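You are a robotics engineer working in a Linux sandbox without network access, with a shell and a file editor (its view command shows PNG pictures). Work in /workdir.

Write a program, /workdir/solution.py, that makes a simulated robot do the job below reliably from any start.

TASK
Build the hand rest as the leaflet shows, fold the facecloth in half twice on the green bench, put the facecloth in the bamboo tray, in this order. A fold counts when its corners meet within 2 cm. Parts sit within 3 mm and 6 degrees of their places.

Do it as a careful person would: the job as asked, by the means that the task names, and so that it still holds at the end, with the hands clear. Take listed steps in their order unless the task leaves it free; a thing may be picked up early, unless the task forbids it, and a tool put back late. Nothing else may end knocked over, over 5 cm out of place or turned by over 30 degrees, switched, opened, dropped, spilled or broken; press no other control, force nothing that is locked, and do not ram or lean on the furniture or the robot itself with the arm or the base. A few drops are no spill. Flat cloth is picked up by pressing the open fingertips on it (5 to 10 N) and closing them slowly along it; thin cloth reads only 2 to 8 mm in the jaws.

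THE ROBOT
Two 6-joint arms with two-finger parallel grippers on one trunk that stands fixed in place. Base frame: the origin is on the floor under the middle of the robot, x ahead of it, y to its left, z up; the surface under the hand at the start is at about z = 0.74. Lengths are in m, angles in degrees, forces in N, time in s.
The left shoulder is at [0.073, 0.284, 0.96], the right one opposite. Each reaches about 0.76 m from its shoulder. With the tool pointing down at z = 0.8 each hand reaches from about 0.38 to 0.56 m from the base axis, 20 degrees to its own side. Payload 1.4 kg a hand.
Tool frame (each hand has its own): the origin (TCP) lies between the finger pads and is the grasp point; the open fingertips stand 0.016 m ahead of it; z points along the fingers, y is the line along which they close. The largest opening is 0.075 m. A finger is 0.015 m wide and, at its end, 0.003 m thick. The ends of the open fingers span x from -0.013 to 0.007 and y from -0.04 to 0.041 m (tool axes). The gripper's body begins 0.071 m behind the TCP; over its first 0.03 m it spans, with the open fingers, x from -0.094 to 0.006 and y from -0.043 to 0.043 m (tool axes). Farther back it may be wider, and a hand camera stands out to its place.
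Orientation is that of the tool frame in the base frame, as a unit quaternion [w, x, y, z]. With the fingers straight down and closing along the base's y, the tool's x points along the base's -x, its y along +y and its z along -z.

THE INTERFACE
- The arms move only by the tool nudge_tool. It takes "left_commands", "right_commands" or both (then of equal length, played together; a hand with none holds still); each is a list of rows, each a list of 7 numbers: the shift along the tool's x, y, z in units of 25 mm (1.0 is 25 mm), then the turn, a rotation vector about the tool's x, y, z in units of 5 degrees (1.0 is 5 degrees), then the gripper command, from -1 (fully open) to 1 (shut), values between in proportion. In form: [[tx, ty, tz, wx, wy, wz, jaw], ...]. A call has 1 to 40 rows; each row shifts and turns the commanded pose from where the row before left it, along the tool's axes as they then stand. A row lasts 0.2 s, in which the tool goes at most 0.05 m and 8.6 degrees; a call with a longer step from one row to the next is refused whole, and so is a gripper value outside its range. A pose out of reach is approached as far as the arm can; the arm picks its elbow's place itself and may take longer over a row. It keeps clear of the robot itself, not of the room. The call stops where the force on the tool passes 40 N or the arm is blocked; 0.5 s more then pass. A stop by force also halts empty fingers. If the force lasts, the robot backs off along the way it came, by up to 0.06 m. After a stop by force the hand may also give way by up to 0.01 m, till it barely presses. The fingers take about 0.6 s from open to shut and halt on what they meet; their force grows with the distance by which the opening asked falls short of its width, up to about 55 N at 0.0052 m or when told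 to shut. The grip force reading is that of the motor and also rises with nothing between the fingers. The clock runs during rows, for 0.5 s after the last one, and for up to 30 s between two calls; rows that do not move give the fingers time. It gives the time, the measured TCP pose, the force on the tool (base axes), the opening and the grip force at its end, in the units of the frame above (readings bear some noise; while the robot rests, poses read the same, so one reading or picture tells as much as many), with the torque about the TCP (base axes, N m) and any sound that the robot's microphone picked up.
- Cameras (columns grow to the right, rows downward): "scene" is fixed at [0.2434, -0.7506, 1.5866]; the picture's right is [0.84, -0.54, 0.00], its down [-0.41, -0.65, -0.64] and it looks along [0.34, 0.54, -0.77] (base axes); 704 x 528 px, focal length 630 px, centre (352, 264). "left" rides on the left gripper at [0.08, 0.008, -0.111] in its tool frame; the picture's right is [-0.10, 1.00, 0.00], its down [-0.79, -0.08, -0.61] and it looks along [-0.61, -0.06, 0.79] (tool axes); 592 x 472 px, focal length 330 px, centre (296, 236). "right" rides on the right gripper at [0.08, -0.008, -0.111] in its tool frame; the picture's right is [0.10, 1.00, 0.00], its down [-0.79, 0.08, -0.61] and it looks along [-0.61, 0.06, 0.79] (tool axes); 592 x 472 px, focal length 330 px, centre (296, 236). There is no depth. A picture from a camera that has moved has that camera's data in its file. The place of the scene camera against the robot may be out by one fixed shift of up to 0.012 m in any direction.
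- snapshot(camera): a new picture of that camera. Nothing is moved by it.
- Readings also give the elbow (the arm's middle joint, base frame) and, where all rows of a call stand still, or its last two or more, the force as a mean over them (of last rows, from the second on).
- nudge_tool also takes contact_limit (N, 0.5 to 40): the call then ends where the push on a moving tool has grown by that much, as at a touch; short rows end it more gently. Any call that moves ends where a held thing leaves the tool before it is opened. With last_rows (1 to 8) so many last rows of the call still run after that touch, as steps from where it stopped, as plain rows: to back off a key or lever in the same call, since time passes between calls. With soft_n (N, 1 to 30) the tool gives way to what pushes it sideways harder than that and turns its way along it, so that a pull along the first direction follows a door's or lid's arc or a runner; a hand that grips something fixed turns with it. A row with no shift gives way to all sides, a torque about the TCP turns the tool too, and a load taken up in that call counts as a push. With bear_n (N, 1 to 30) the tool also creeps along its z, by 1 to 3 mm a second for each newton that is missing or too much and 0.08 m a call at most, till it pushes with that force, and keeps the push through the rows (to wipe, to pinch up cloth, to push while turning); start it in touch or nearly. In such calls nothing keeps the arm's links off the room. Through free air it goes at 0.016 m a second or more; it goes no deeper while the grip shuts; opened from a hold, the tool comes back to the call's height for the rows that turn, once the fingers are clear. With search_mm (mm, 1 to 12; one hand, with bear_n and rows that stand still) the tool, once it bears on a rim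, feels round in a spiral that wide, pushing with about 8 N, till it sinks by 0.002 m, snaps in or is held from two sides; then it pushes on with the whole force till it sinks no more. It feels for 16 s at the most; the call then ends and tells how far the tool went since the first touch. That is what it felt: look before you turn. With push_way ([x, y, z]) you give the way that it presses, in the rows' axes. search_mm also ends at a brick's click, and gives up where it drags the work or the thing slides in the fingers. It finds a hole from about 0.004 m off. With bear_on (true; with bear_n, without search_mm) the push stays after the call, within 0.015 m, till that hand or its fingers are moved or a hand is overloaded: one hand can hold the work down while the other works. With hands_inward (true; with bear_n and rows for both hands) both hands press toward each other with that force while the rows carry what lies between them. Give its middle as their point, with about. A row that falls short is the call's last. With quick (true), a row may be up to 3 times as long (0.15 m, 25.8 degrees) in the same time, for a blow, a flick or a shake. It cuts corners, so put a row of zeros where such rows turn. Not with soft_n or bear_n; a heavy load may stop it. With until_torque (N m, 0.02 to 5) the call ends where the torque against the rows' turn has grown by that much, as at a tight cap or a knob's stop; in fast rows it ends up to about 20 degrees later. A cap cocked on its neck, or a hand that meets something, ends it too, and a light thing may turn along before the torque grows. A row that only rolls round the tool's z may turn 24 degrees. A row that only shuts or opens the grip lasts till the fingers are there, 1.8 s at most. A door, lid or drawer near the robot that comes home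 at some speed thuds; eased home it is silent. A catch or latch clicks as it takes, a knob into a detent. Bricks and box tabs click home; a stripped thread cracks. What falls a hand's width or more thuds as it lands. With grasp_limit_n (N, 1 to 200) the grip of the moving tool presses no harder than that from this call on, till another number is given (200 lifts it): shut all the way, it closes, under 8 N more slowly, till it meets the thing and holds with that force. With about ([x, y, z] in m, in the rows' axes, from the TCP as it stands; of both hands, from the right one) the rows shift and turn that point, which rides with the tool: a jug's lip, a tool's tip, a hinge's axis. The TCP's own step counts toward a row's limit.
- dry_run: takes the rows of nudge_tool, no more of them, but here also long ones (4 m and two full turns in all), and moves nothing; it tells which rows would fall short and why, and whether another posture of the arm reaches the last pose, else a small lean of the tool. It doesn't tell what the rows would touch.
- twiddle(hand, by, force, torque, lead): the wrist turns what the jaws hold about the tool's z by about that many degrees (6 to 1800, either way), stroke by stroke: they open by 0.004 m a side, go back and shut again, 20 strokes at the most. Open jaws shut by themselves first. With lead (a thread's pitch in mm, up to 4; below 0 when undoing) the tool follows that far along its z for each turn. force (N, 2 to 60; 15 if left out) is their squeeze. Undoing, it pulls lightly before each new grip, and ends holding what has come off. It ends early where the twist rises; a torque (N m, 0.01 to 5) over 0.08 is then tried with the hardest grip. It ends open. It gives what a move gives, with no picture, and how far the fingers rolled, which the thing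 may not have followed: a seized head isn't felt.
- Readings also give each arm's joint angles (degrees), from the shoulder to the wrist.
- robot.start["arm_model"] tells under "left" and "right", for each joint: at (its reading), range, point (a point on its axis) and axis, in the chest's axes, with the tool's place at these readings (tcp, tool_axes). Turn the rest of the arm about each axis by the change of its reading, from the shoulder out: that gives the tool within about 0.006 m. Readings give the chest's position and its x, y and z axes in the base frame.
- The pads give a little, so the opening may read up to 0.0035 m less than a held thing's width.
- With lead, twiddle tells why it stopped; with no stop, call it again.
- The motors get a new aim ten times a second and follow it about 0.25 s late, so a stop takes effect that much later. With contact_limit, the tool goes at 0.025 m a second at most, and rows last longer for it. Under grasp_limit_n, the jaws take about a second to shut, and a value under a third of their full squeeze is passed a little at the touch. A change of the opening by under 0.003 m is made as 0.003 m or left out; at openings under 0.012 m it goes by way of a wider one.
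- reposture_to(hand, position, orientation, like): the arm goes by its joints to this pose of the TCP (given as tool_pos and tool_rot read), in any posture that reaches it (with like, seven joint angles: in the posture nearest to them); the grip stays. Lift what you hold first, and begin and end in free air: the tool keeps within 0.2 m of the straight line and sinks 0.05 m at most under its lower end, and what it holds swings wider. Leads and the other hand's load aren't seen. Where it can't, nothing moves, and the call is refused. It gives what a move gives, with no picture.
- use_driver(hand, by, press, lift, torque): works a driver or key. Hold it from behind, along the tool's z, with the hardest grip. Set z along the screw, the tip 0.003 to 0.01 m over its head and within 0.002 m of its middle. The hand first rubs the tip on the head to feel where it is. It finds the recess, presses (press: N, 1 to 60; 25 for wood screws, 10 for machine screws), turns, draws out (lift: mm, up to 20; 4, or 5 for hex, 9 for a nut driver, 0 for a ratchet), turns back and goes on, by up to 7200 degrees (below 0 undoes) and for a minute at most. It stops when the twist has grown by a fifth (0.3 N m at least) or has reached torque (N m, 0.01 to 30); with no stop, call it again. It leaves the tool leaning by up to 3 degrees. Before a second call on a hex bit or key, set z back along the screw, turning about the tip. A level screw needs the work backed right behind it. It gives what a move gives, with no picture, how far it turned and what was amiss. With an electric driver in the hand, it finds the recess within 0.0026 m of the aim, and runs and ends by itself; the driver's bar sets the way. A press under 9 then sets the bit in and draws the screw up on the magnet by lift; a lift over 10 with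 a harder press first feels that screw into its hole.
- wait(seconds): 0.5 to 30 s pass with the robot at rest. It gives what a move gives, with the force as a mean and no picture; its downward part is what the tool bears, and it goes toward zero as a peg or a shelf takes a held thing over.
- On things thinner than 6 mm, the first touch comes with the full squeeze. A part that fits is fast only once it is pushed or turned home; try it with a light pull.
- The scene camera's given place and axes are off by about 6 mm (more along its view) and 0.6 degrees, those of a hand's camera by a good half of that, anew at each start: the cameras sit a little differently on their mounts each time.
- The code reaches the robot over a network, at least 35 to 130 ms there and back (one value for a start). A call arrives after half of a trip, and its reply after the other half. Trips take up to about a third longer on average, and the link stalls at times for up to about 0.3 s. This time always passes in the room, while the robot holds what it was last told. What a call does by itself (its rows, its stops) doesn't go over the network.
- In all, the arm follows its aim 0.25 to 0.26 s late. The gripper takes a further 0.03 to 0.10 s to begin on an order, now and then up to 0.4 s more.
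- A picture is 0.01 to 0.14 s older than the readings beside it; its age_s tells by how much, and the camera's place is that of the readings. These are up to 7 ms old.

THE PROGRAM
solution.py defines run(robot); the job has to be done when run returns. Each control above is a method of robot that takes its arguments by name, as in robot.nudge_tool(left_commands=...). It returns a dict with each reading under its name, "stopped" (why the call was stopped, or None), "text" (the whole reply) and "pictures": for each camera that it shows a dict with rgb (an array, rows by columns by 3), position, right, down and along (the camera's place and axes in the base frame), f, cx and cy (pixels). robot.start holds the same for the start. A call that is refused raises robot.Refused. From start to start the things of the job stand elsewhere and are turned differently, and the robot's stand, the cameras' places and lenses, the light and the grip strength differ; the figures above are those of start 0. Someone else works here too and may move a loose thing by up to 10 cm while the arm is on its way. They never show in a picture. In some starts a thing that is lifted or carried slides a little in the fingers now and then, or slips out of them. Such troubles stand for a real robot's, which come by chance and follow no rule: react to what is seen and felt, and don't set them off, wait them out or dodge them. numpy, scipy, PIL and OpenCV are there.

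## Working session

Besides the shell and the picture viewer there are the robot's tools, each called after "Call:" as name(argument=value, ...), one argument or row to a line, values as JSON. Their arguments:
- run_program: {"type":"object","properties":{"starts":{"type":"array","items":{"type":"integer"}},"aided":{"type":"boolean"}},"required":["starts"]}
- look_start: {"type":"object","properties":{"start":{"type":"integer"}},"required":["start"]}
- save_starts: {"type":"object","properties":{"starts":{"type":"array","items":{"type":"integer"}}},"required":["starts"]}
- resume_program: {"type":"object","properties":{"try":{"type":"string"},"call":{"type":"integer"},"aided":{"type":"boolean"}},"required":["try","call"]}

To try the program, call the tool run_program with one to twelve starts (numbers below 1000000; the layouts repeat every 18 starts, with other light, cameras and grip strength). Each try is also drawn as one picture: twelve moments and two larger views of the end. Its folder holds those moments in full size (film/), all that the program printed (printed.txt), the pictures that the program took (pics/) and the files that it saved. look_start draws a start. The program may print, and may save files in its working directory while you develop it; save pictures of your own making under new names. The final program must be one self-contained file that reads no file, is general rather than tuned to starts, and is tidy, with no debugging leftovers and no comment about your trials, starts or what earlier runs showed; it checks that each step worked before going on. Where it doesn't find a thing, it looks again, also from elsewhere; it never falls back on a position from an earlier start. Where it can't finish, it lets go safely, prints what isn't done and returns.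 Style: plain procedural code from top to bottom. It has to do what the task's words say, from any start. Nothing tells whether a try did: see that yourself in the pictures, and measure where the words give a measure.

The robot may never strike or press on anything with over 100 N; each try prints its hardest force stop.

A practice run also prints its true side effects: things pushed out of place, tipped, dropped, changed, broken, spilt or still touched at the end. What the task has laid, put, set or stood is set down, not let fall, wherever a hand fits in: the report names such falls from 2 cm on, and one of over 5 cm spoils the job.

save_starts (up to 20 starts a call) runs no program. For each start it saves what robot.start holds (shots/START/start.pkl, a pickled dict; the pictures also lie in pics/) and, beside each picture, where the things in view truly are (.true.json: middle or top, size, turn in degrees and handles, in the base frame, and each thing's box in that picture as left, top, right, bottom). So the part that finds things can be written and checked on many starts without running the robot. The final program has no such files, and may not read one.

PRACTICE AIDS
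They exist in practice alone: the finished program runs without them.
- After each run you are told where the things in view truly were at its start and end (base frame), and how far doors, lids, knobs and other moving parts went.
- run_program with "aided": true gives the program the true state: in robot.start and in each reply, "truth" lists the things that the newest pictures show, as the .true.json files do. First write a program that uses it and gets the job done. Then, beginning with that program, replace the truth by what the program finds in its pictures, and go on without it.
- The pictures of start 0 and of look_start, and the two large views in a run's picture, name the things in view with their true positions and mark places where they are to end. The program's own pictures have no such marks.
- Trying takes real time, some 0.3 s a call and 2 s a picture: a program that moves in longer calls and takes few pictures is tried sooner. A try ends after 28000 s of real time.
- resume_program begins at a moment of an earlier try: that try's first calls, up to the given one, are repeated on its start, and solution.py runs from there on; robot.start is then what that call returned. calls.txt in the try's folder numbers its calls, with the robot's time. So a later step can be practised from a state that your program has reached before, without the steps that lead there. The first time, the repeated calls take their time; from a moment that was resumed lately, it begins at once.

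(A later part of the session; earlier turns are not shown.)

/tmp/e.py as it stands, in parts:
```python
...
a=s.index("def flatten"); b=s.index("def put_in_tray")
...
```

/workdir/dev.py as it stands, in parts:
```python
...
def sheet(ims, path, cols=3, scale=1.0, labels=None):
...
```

Call:
run_program(
  starts=[260,261,262,263,264,265,266,267,268,269,270,271],
)

```text
start 260: the program ran to its end; ended at 650 s after 350 calls; force stops 1, the hardest at 40 N; side effects: none; picture: runs/072_start260/film.png
truly, at the start (base frame, m): walnut bridge middle [0.418, -0.187, 0.756], turned -96.0 degrees; brass leg middle [0.284, -0.12, 0.782], turned 83.0 degrees; brass leg middle [0.273, -0.209, 0.782], turned 83.0 degrees; wrist cushion middle [0.348, -0.121, 0.759], turned -99.0 degrees; wrist cushion middle [0.334, -0.234, 0.759], turned -95.0 degrees; facecloth middle [0.488, 0.209, 0.756], its own corners [[0.442, 0.292, 0.743], [0.362, 0.186, 0.757], [0.592, 0.112, 0.743], [0.598, 0.328, 0.746]], 47% lying open; green bench top [0.577, 0.047, 0.74], turned -90.0 degrees; bamboo tray top [0.362, -0.18, 0.747], turned -97.0 degrees; bamboo tray middle [0.393, -0.184, 0.751], turned -97.0 degrees
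truly, at the end (base frame, m): walnut bridge middle [0.503, -0.198, 0.816], turned -97.0 degrees; brass leg middle [0.494, -0.268, 0.782], turned 144.0 degrees; brass leg middle [0.512, -0.128, 0.782], turned -5.0 degrees; wrist cushion middle [0.496, -0.249, 0.832], turned -97.0 degrees; wrist cushion middle [0.509, -0.147, 0.832], turned -97.0 degrees; facecloth middle [0.36, -0.191, 0.76], its own corners [[0.42, -0.269, 0.75], [0.421, -0.274, 0.76], [0.401, -0.28, 0.773], [0.402, -0.265, 0.75]], 27% lying open; green bench top [0.577, 0.047, 0.74], turned -90.0 degrees; bamboo tray middle [0.393, -0.184, 0.751], turned -97.0 degrees

start 261: the program ran to its end; ended at 1348 s after 681 calls; force stops 0; side effects: none; picture: runs/072_start261/film.png
truly, at the start (base frame, m): walnut bridge middle [0.426, -0.334, 0.756], turned -162.0 degrees; brass leg middle [0.431, -0.185, 0.782], turned 17.0 degrees; brass leg middle [0.345, -0.212, 0.782], turned 17.0 degrees; wrist cushion middle [0.457, -0.244, 0.759], turned -165.0 degrees; wrist cushion middle [0.348, -0.278, 0.759], turned -161.0 degrees; facecloth middle [0.443, 0.219, 0.755], its own corners [[0.371, 0.255, 0.743], [0.347, 0.139, 0.753], [0.578, 0.213, 0.743], [0.466, 0.386, 0.745]], 47% lying open; green bench top [0.527, -0.003, 0.74], turned -90.0 degrees; bamboo tray top [0.409, -0.281, 0.747], turned -163.0 degrees; bamboo tray middle [0.418, -0.31, 0.751], turned -163.0 degrees; hand rest leaflet middle [0.736, -0.192, 0.873], turned -89.0 degrees
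truly, at the end (base frame, m): walnut bridge middle [0.451, -0.417, 0.816], turned -163.0 degrees; brass leg middle [0.385, -0.437, 0.782], turned 153.0 degrees; brass leg middle [0.518, -0.396, 0.782], turned 32.0 degrees; wrist cushion middle [0.402, -0.433, 0.832], turned -163.0 degrees; wrist cushion middle [0.499, -0.403, 0.832], turned -163.0 degrees; facecloth middle [0.412, -0.277, 0.765], its own corners [[0.37, -0.365, 0.763], [0.368, -0.367, 0.756], [0.373, -0.352, 0.75], [0.356, -0.351, 0.774]], 25% lying open; green bench top [0.527, -0.003, 0.74], turned -90.0 degrees; bamboo tray top [0.409, -0.281, 0.747], turned -163.0 degrees; bamboo tray middle [0.418, -0.31, 0.751], turned -163.0 degrees

start 262: the program ran to its end; ended at 1290 s after 646 calls; force stops 1, the hardest at 40 N; side effects: none; picture: runs/072_start262/film.png
truly, at the start (base frame, m): walnut bridge middle [0.435, -0.245, 0.756], turned 166.0 degrees; brass leg middle [0.521, -0.122, 0.782], turned -15.0 degrees; brass leg middle [0.434, -0.098, 0.782], turned -15.0 degrees; wrist cushion middle [0.511, -0.186, 0.759], turned 163.0 degrees; wrist cushion middle [0.401, -0.156, 0.759], turned 167.0 degrees; facecloth middle [0.57, 0.23, 0.756], its own corners [[0.535, 0.302, 0.743], [0.443, 0.211, 0.754], [0.668, 0.152, 0.743], [0.678, 0.354, 0.745]], 48% lying open; green bench top [0.627, -0.003, 0.74], turned -90.0 degrees; bamboo tray top [0.45, -0.191, 0.747], turned 165.0 degrees; bamboo tray middle [0.442, -0.221, 0.751], turned 165.0 degrees
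truly, at the end (base frame, m): walnut bridge middle [0.412, -0.328, 0.816], turned 165.0 degrees; brass leg middle [0.345, -0.31, 0.782], turned -77.0 degrees; brass leg middle [0.48, -0.347, 0.782], turned 45.0 degrees; wrist cushion middle [0.362, -0.315, 0.832], turned 165.0 degrees; wrist cushion middle [0.461, -0.342, 0.832], turned 165.0 degrees; facecloth middle [0.454, -0.185, 0.76], its own corners [[0.367, -0.234, 0.753], [0.367, -0.245, 0.754], [0.366, -0.228, 0.766], [0.375, -0.215, 0.75]], 27% lying open; green bench top [0.627, -0.003, 0.74], turned -90.0 degrees; bamboo tray middle [0.442, -0.221, 0.751], turned 165.0 degrees

start 263: the program ran to its end; ended at 1741 s after 872 calls; force stops 0; side effects: none; picture: runs/072_start263/film.png
truly, at the start (base frame, m): walnut bridge middle [0.304, -0.243, 0.756], turned 69.0 degrees; brass leg middle [0.417, -0.342, 0.782], turned -112.0 degrees; brass leg middle [0.45, -0.258, 0.782], turned -112.0 degrees; wrist cushion middle [0.355, -0.325, 0.759], turned 66.0 degrees; wrist cushion middle [0.397, -0.219, 0.759], turned 70.0 degrees; facecloth middle [0.372, 0.307, 0.755], its own corners [[0.302, 0.332, 0.743], [0.298, 0.205, 0.752], [0.494, 0.32, 0.743], [0.371, 0.47, 0.746]], 48% lying open; green bench top [0.477, 0.147, 0.74], turned -90.0 degrees; bamboo tray top [0.356, -0.264, 0.747], turned 68.0 degrees; bamboo tray middle [0.327, -0.253, 0.751], turned 68.0 degrees; hand rest leaflet middle [0.689, 0.003, 0.873], turned -95.0 degrees
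truly, at the end (base frame, m): walnut bridge middle [0.224, -0.213, 0.816], turned 69.0 degrees; brass leg middle [0.25, -0.147, 0.782], turned -111.0 degrees; wrist cushion middle [0.206, -0.26, 0.832], turned 69.0 degrees; wrist cushion middle [0.242, -0.165, 0.832], turned 69.0 degrees; facecloth middle [0.365, -0.278, 0.761], its own corners [[0.449, -0.224, 0.759], [0.453, -0.232, 0.75], [0.444, -0.246, 0.75], [0.457, -0.244, 0.773]], 27% lying open; green bench top [0.477, 0.147, 0.74], turned -90.0 degrees; bamboo tray top [0.356, -0.264, 0.747], turned 68.0 degrees; bamboo tray middle [0.327, -0.253, 0.751], turned 68.0 degrees

start 264: the program ran to its end; ended at 1502 s after 805 calls; force stops 0; side effects: none; picture: runs/072_start264/film.png
truly, at the start (base frame, m): walnut bridge middle [0.535, -0.262, 0.756], turned 1.0 degrees; brass leg middle [0.486, -0.403, 0.782], turned -180.0 degrees; brass leg middle [0.576, -0.403, 0.782], turned -180.0 degrees; wrist cushion middle [0.478, -0.339, 0.759], turned -2.0 degrees; wrist cushion middle [0.592, -0.339, 0.759], turned 2.0 degrees; facecloth middle [0.592, 0.169, 0.756], its own corners [[0.55, 0.234, 0.743], [0.471, 0.131, 0.751], [0.702, 0.104, 0.743], [0.695, 0.296, 0.746]], 48% lying open; green bench top [0.627, -0.003, 0.74], turned -90.0 degrees; bamboo tray top [0.535, -0.318, 0.747], turned 0.0 degrees; bamboo tray middle [0.535, -0.287, 0.751], turned 0.0 degrees
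truly, at the end (base frame, m): walnut bridge middle [0.535, -0.175, 0.816], turned 1.0 degrees; brass leg middle [0.604, -0.175, 0.782], turned 142.0 degrees; wrist cushion middle [0.483, -0.176, 0.832], turned 1.0 degrees; wrist cushion middle [0.585, -0.175, 0.832], turned 1.0 degrees; facecloth middle [0.529, -0.307, 0.761], its own corners [[0.478, -0.372, 0.75], [0.468, -0.38, 0.769], [0.477, -0.395, 0.759], [0.477, -0.392, 0.753]], 27% lying open; green bench top [0.627, -0.003, 0.74], turned -90.0 degrees; bamboo tray top [0.535, -0.318, 0.747], turned 0.0 degrees; bamboo tray middle [0.535, -0.287, 0.751], turned 0.0 degrees

start 265: the program ran to its end; ended at 1516 s after 776 calls; force stops 0; side effects: none; picture: runs/072_start265/film.png
truly, at the start (base frame, m): walnut bridge middle [0.37, -0.413, 0.756], turned -75.0 degrees; brass leg middle [0.221, -0.399, 0.782], turned 104.0 degrees; brass leg middle [0.242, -0.486, 0.782], turned 104.0 degrees; wrist cushion middle [0.281, -0.377, 0.759], turned -78.0 degrees; wrist cushion middle [0.308, -0.487, 0.759], turned -74.0 degrees; facecloth middle [0.428, 0.211, 0.756], its own corners [[0.361, 0.252, 0.743], [0.33, 0.128, 0.755], [0.55, 0.196, 0.743], [0.456, 0.372, 0.746]], 48% lying open; green bench top [0.528, -0.003, 0.74], turned -90.0 degrees; bamboo tray top [0.315, -0.427, 0.747], turned -76.0 degrees; bamboo tray middle [0.345, -0.42, 0.751], turned -76.0 degrees
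truly, at the end (base frame, m): walnut bridge middle [0.453, -0.392, 0.816], turned -76.0 degrees; brass leg middle [0.437, -0.325, 0.782], turned 104.0 degrees; brass leg middle [0.47, -0.461, 0.782], turned 74.0 degrees; wrist cushion middle [0.441, -0.343, 0.832], turned 104.0 degrees; wrist cushion middle [0.464, -0.443, 0.832], turned -76.0 degrees; facecloth middle [0.321, -0.427, 0.765], its own corners [[0.38, -0.472, 0.75], [0.394, -0.488, 0.757], [0.402, -0.474, 0.76], [0.385, -0.495, 0.77]], 24% lying open; green bench top [0.528, -0.003, 0.74], turned -90.0 degrees; bamboo tray top [0.315, -0.427, 0.747], turned -76.0 degrees; bamboo tray middle [0.345, -0.42, 0.751], turned -76.0 degrees
Not done: put the facecloth in the tray (the facecloth lies in the well, but its corners seem to have parted).

start 266: the program ran to its end; ended at 1307 s after 673 calls; force stops 0; side effects: none; picture: runs/072_start266/film.png
truly, at the start (base frame, m): walnut bridge middle [0.494, -0.233, 0.756], turned 174.0 degrees; brass leg middle [0.559, -0.098, 0.782], turned -7.0 degrees; brass leg middle [0.47, -0.088, 0.782], turned -7.0 degrees; wrist cushion middle [0.559, -0.163, 0.759], turned 171.0 degrees; wrist cushion middle [0.446, -0.15, 0.759], turned 175.0 degrees; facecloth middle [0.527, 0.176, 0.755], its own corners [[0.461, 0.195, 0.743], [0.442, 0.087, 0.752], [0.649, 0.195, 0.743], [0.52, 0.343, 0.745]], 48% lying open; green bench top [0.627, -0.003, 0.74], turned -90.0 degrees; bamboo tray top [0.5, -0.177, 0.747], turned 173.0 degrees; bamboo tray middle [0.497, -0.208, 0.751], turned 173.0 degrees
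truly, at the end (base frame, m): walnut bridge middle [0.484, -0.318, 0.816], turned 173.0 degrees; brass leg middle [0.415, -0.31, 0.782], turned 99.0 degrees; brass leg middle [0.553, -0.326, 0.782], turned 158.0 degrees; wrist cushion middle [0.432, -0.313, 0.832], turned 173.0 degrees; wrist cushion middle [0.534, -0.325, 0.832], turned 173.0 degrees; facecloth middle [0.503, -0.182, 0.76], its own corners [[0.417, -0.221, 0.769], [0.428, -0.217, 0.75], [0.42, -0.235, 0.75], [0.412, -0.235, 0.758]], 26% lying open; green bench top [0.627, -0.003, 0.74], turned -90.0 degrees; bamboo tray top [0.5, -0.177, 0.747], turned 174.0 degrees; bamboo tray middle [0.497, -0.208, 0.751], turned 174.0 degrees

start 267: the program ran to its end; ended at 147 s after 94 calls; force stops 0; side effects: none; picture: runs/072_start267/film.png
truly, at the start (base frame, m): walnut bridge middle [0.342, -0.322, 0.756], turned -151.0 degrees; brass leg middle [0.321, -0.174, 0.782], turned 28.0 degrees; brass leg middle [0.241, -0.216, 0.782], turned 28.0 degrees; wrist cushion middle [0.357, -0.228, 0.759], turned -154.0 degrees; wrist cushion middle [0.256, -0.281, 0.759], turned -150.0 degrees; facecloth middle [0.472, 0.19, 0.756], its own corners [[0.416, 0.235, 0.743], [0.364, 0.121, 0.757], [0.588, 0.156, 0.743], [0.527, 0.345, 0.746]], 46% lying open; green bench top [0.478, -0.003, 0.74], turned -90.0 degrees; bamboo tray top [0.316, -0.273, 0.747], turned -152.0 degrees; bamboo tray middle [0.33, -0.3, 0.751], turned -152.0 degrees; hand rest leaflet middle [0.669, -0.083, 0.873], turned -91.0 degrees
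truly, at the end (base frame, m): walnut bridge middle [0.382, -0.399, 0.816], turned -152.0 degrees; brass leg middle [0.32, -0.431, 0.782], turned 54.0 degrees; brass leg middle [0.444, -0.366, 0.782], turned 30.0 degrees; wrist cushion middle [0.357, -0.228, 0.759], turned -154.0 degrees; wrist cushion middle [0.256, -0.281, 0.759], turned -150.0 degrees; facecloth middle [0.472, 0.19, 0.756], its own corners [[0.416, 0.235, 0.743], [0.364, 0.121, 0.757], [0.588, 0.156, 0.743], [0.527, 0.345, 0.746]], 46% lying open; green bench top [0.478, -0.003, 0.74], turned -90.0 degrees; bamboo tray top [0.316, -0.273, 0.747], turned -152.0 degrees; bamboo tray middle [0.33, -0.3, 0.751], turned -152.0 degrees
Not done: build the hand rest, fold the facecloth twice, put the facecloth in the tray (no loose cushion was found).

start 268: the program ran to its end; ended at 1566 s after 825 calls; force stops 0; side effects: none; picture: runs/072_start268/film.png
truly, at the start (base frame, m): walnut bridge middle [0.487, -0.28, 0.756], turned 0.0 degrees; brass leg middle [0.434, -0.42, 0.782], turned 179.0 degrees; brass leg middle [0.524, -0.422, 0.782], turned 179.0 degrees; wrist cushion middle [0.429, -0.356, 0.759], turned -3.0 degrees; wrist cushion middle [0.542, -0.358, 0.759], turned 1.0 degrees; facecloth middle [0.58, 0.101, 0.755], its own corners [[0.522, 0.155, 0.743], [0.469, 0.034, 0.752], [0.7, 0.062, 0.743], [0.654, 0.25, 0.746]], 48% lying open; green bench top [0.577, -0.053, 0.74], turned -90.0 degrees; bamboo tray top [0.486, -0.336, 0.747], turned -1.0 degrees; bamboo tray middle [0.487, -0.305, 0.751], turned -1.0 degrees
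truly, at the end (base frame, m): walnut bridge middle [0.488, -0.194, 0.816], turned -1.0 degrees; brass leg middle [0.419, -0.193, 0.782], turned 90.0 degrees; brass leg middle [0.559, -0.196, 0.782], turned -12.0 degrees; wrist cushion middle [0.437, -0.192, 0.832], turned -1.0 degrees; wrist cushion middle [0.539, -0.194, 0.832], turned -1.0 degrees; facecloth middle [0.431, 0.092, 0.754], its own corners [[0.513, 0.034, 0.754], [0.495, 0.031, 0.764], [0.483, 0.016, 0.746], [0.502, 0.031, 0.747]], 28% lying open; green bench top [0.577, -0.053, 0.74], turned -90.0 degrees; bamboo tray top [0.486, -0.336, 0.747], turned -1.0 degrees; bamboo tray middle [0.487, -0.305, 0.751], turned -1.0 degrees
Not done: fold the facecloth twice, put the facecloth in the tray (the folds did not come out right).

start 269: the program ran to its end; ended at 319 s after 195 calls; force stops 0; side effects: none; picture: runs/072_start269/film.png
truly, at the start (base frame, m): walnut bridge middle [0.53, 0.116, 0.756], turned -45.0 degrees; brass leg middle [0.394, 0.054, 0.782], turned 134.0 degrees; brass leg middle [0.457, -0.011, 0.782], turned 134.0 degrees; wrist cushion middle [0.435, 0.103, 0.759], turned -48.0 degrees; wrist cushion middle [0.515, 0.022, 0.759], turned -44.0 degrees; facecloth middle [0.234, 0.62, 0.755], its own corners [[0.165, 0.575, 0.743], [0.246, 0.496, 0.753], [0.314, 0.724, 0.743], [0.114, 0.746, 0.745]], 50% lying open; green bench top [0.375, 0.512, 0.74], turned -45.0 degrees; bamboo tray top [0.49, 0.077, 0.747], turned -46.0 degrees; hand rest leaflet middle [0.592, 0.516, 0.873], turned -63.0 degrees; bamboo tray middle [0.512, 0.098, 0.751], turned -46.0 degrees
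truly, at the end (base frame, m): walnut bridge middle [0.593, 0.175, 0.816], turned -46.0 degrees; brass leg middle [0.544, 0.226, 0.782], turned 49.0 degrees; wrist cushion middle [0.558, 0.213, 0.832], turned -46.0 degrees; wrist cushion middle [0.63, 0.139, 0.832], turned -46.0 degrees; facecloth middle [0.342, 0.39, 0.751], its own corners [[0.247, 0.287, 0.743], [0.356, 0.276, 0.743], [0.407, 0.525, 0.743], [0.206, 0.516, 0.745]], 59% lying open; green bench top [0.375, 0.512, 0.74], turned -45.0 degrees; bamboo tray top [0.49, 0.077, 0.747], turned -46.0 degrees; hand rest leaflet middle [0.592, 0.516, 0.873], turned -63.0 degrees
Not done: fold the facecloth twice, put the facecloth in the tray (the bench has no free place that both hands reach).

start 270: the program ran to its end; ended at 660 s after 354 calls; force stops 1, the hardest at 40 N; side effects: none; picture: runs/072_start270/film.png
truly, at the start (base frame, m): walnut bridge middle [0.446, -0.419, 0.756], turned 155.0 degrees; brass leg middle [0.553, -0.315, 0.782], turned -26.0 degrees; brass leg middle [0.472, -0.275, 0.782], turned -26.0 degrees; wrist cushion middle [0.531, -0.375, 0.759], turned 152.0 degrees; wrist cushion middle [0.429, -0.325, 0.759], turned 156.0 degrees; facecloth middle [0.479, 0.192, 0.755], its own corners [[0.428, 0.248, 0.743], [0.363, 0.136, 0.752], [0.596, 0.139, 0.743], [0.561, 0.337, 0.746]], 48% lying open; green bench top [0.577, -0.053, 0.74], turned -90.0 degrees; bamboo tray top [0.471, -0.369, 0.747], turned 154.0 degrees; bamboo tray middle [0.457, -0.397, 0.751], turned 154.0 degrees
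truly, at the end (base frame, m): walnut bridge middle [0.408, -0.496, 0.816], turned 154.0 degrees; brass leg middle [0.346, -0.466, 0.782], turned -90.0 degrees; brass leg middle [0.471, -0.527, 0.782], turned 13.0 degrees; wrist cushion middle [0.361, -0.474, 0.832], turned 154.0 degrees; wrist cushion middle [0.453, -0.519, 0.832], turned 154.0 degrees; facecloth middle [0.468, -0.364, 0.76], its own corners [[0.374, -0.381, 0.752], [0.367, -0.399, 0.75], [0.37, -0.381, 0.763], [0.388, -0.376, 0.75]], 28% lying open; green bench top [0.577, -0.053, 0.74], turned -90.0 degrees; bamboo tray top [0.471, -0.369, 0.747], turned 154.0 degrees; bamboo tray middle [0.457, -0.397, 0.751], turned 154.0 degrees

start 271: the program ran to its end; ended at 1619 s after 835 calls; force stops 1, the hardest at 40 N; side effects: none; picture: runs/072_start271/film.png
truly, at the start (base frame, m): walnut bridge middle [0.42, -0.159, 0.756], turned 22.0 degrees; brass leg middle [0.424, -0.308, 0.782], turned -159.0 degrees; brass leg middle [0.508, -0.276, 0.782], turned -159.0 degrees; wrist cushion middle [0.394, -0.251, 0.759], turned 19.0 degrees; wrist cushion middle [0.501, -0.21, 0.759], turned 23.0 degrees; facecloth middle [0.492, 0.268, 0.756], its own corners [[0.464, 0.291, 0.743], [0.378, 0.243, 0.75], [0.595, 0.234, 0.743], [0.546, 0.402, 0.745]], 43% lying open; green bench top [0.527, 0.047, 0.74], turned -90.0 degrees; bamboo tray top [0.44, -0.211, 0.747], turned 21.0 degrees; bamboo tray middle [0.429, -0.182, 0.751], turned 21.0 degrees
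truly, at the end (base frame, m): walnut bridge middle [0.388, -0.079, 0.816], turned 21.0 degrees; brass leg middle [0.324, -0.103, 0.782], turned 127.0 degrees; brass leg middle [0.454, -0.053, 0.782], turned -173.0 degrees; wrist cushion middle [0.34, -0.097, 0.832], turned 21.0 degrees; wrist cushion middle [0.435, -0.06, 0.832], turned 21.0 degrees; facecloth middle [0.438, -0.22, 0.762], its own corners [[0.534, -0.233, 0.758], [0.525, -0.259, 0.762], [0.515, -0.244, 0.75], [0.531, -0.244, 0.756]], 27% lying open; green bench top [0.527, 0.047, 0.74], turned -90.0 degrees; bamboo tray top [0.44, -0.211, 0.747], turned 21.0 degrees; bamboo tray middle [0.429, -0.182, 0.751], turned 21.0 degrees
Not done: put the facecloth in the tray (the facecloth lies in the well, but its corners seem to have parted).
```

```bash
cd /workdir; cmp solution.py final_v33.py && echo same; python3 - <<'E'
import numpy as np
C={260:[[0.42,-0.269],[0.421,-0.274],[0.401,-0.28],[0.402,-0.265]],
261:[[0.37,-0.365],[0.368,-0.367],[0.373,-0.352],[0.356,-0.351]],
262:[[0.367,-0.234],[0.367,-0.245],[0.366,-0.228],[0.375,-0.215]],
263:[[0.449,-0.224],[0.453,-0.232],[0.444,-0.246],[0.457,-0.244]],
264:[[0.478,-0.372],[0.468,-0.38],[0.477,-0.395],[0.477,-0.392]],
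265:[[0.38,-0.472],[0.394,-0.488],[0.402,-0.474],[0.385,-0.495]],
266:[[0.417,-0.221],[0.428,-0.217],[0.42,-0.235],[0.412,-0.235]],
268:[[0.513,0.034],[0.495,0.031],[0.483,0.016],[0.502,0.031]],
270:[[0.374,-0.381],[0.367,-0.399],[0.37,-0.381],[0.388,-0.376]],
271:[[0.534,-0.233],[0.525,-0.259],[0.515,-0.244],[0.531,-0.244]]}
for s,c in C.items():
    c=np.array(c)*1000; print(s,np.linalg.norm(c-np.roll(c,-1,0),axis=1).round(1),'diag',np.linalg.norm(c[:2]-c[2:],axis=1).round(1))
E
ls runs/072_start267/pics | tail -22 | grep png | tr '\n' ' '
```

```text
same
260 [ 5.1 20.9 15.  18.4] diag [22. 21.]
261 [ 2.8 15.8 17.  19.8] diag [13.3 20. ]
262 [11.  17.  15.8 20.6] diag [ 6.1 31. ]
263 [ 8.9 16.6 13.2 21.5] diag [22.6 12.6]
264 [12.8 17.5  3.  20. ] diag [23. 15.]
265 [21.3 16.1 27.  23.5] diag [22.1 11.4]
266 [11.7 19.7  8.  14.9] diag [14.3 24.1]
268 [18.2 19.2 24.2 11.4] diag [35.  7.]
270 [19.3 18.2 18.7 14.9] diag [ 4.  31.1]
271 [27.5 18.  16.  11.4] diag [22.  16.2]
084_right.png 086_right.png 088_right.png 090_right.png 099_right.png 102_right.png 104_right.png 107_right.png 109_right.png 111_right.png 114_right.png 
```

```bash
cd /workdir; rm -f pics/a.png pics/b.png; python3 - <<'E'
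exec(open('/workdir/dev.py').read())
ims=[cv2.imread(sorted(glob.glob(f'runs/072_start{s}/film/*'))[-1])[...,::-1] for s in range(260,272)]
sheet(ims,'pics/a.png',cols=4,scale=0.55,labels=list(range(260,272)))
fs=sorted(glob.glob('runs/072_start267/pics/*_right.png'))
sheet([cv2.imread(f)[...,::-1] for f in (fs[1],fs[-4],fs[-2])],'pics/b.png',cols=3,scale=0.65)
E
```

```text
(no output)
```

View /workdir/pics/a.png

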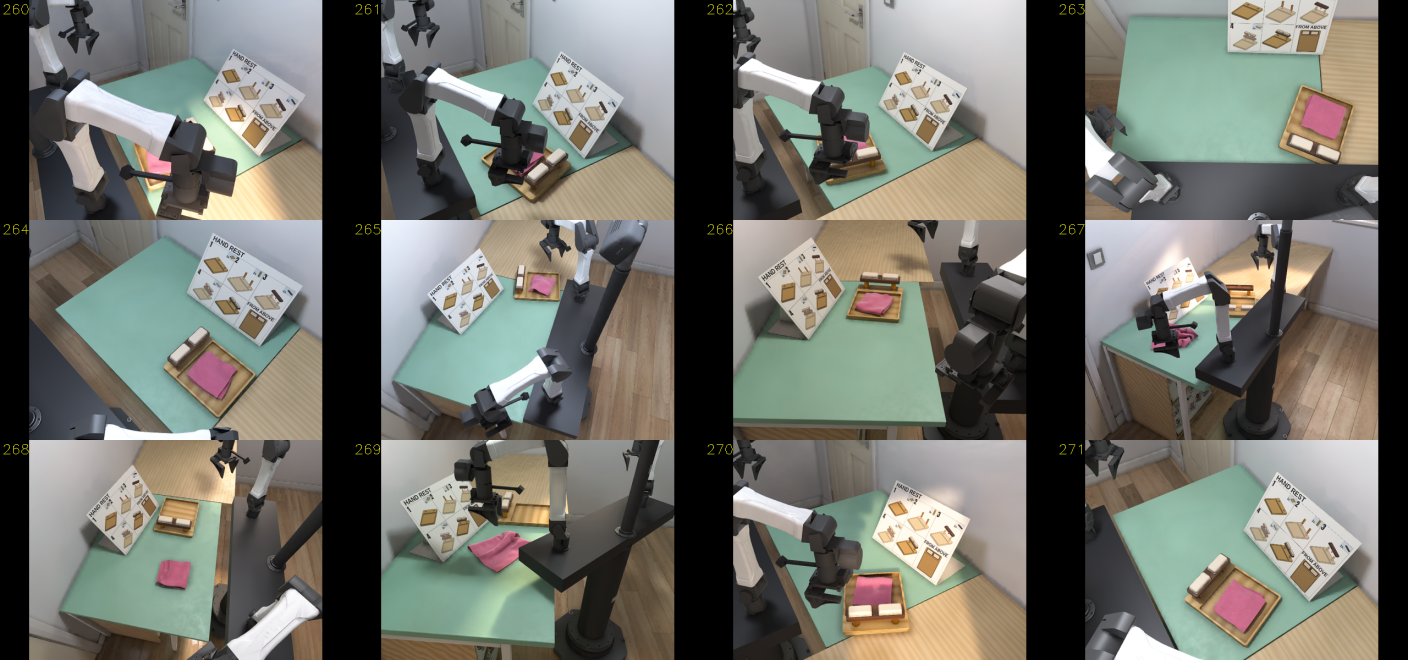

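View /workdir/pics/b.png

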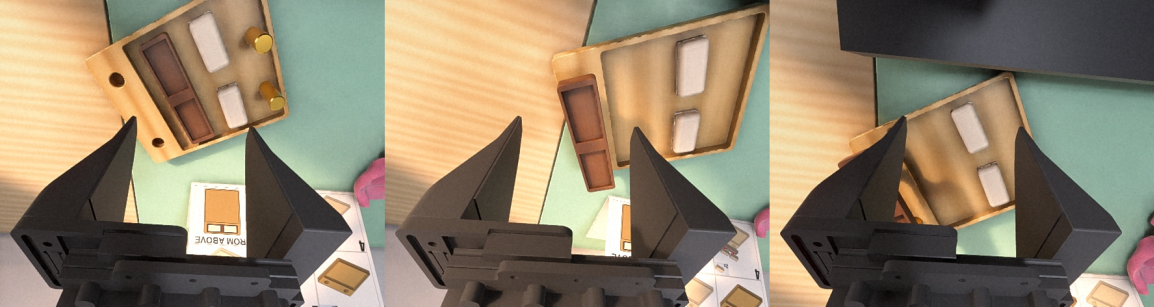

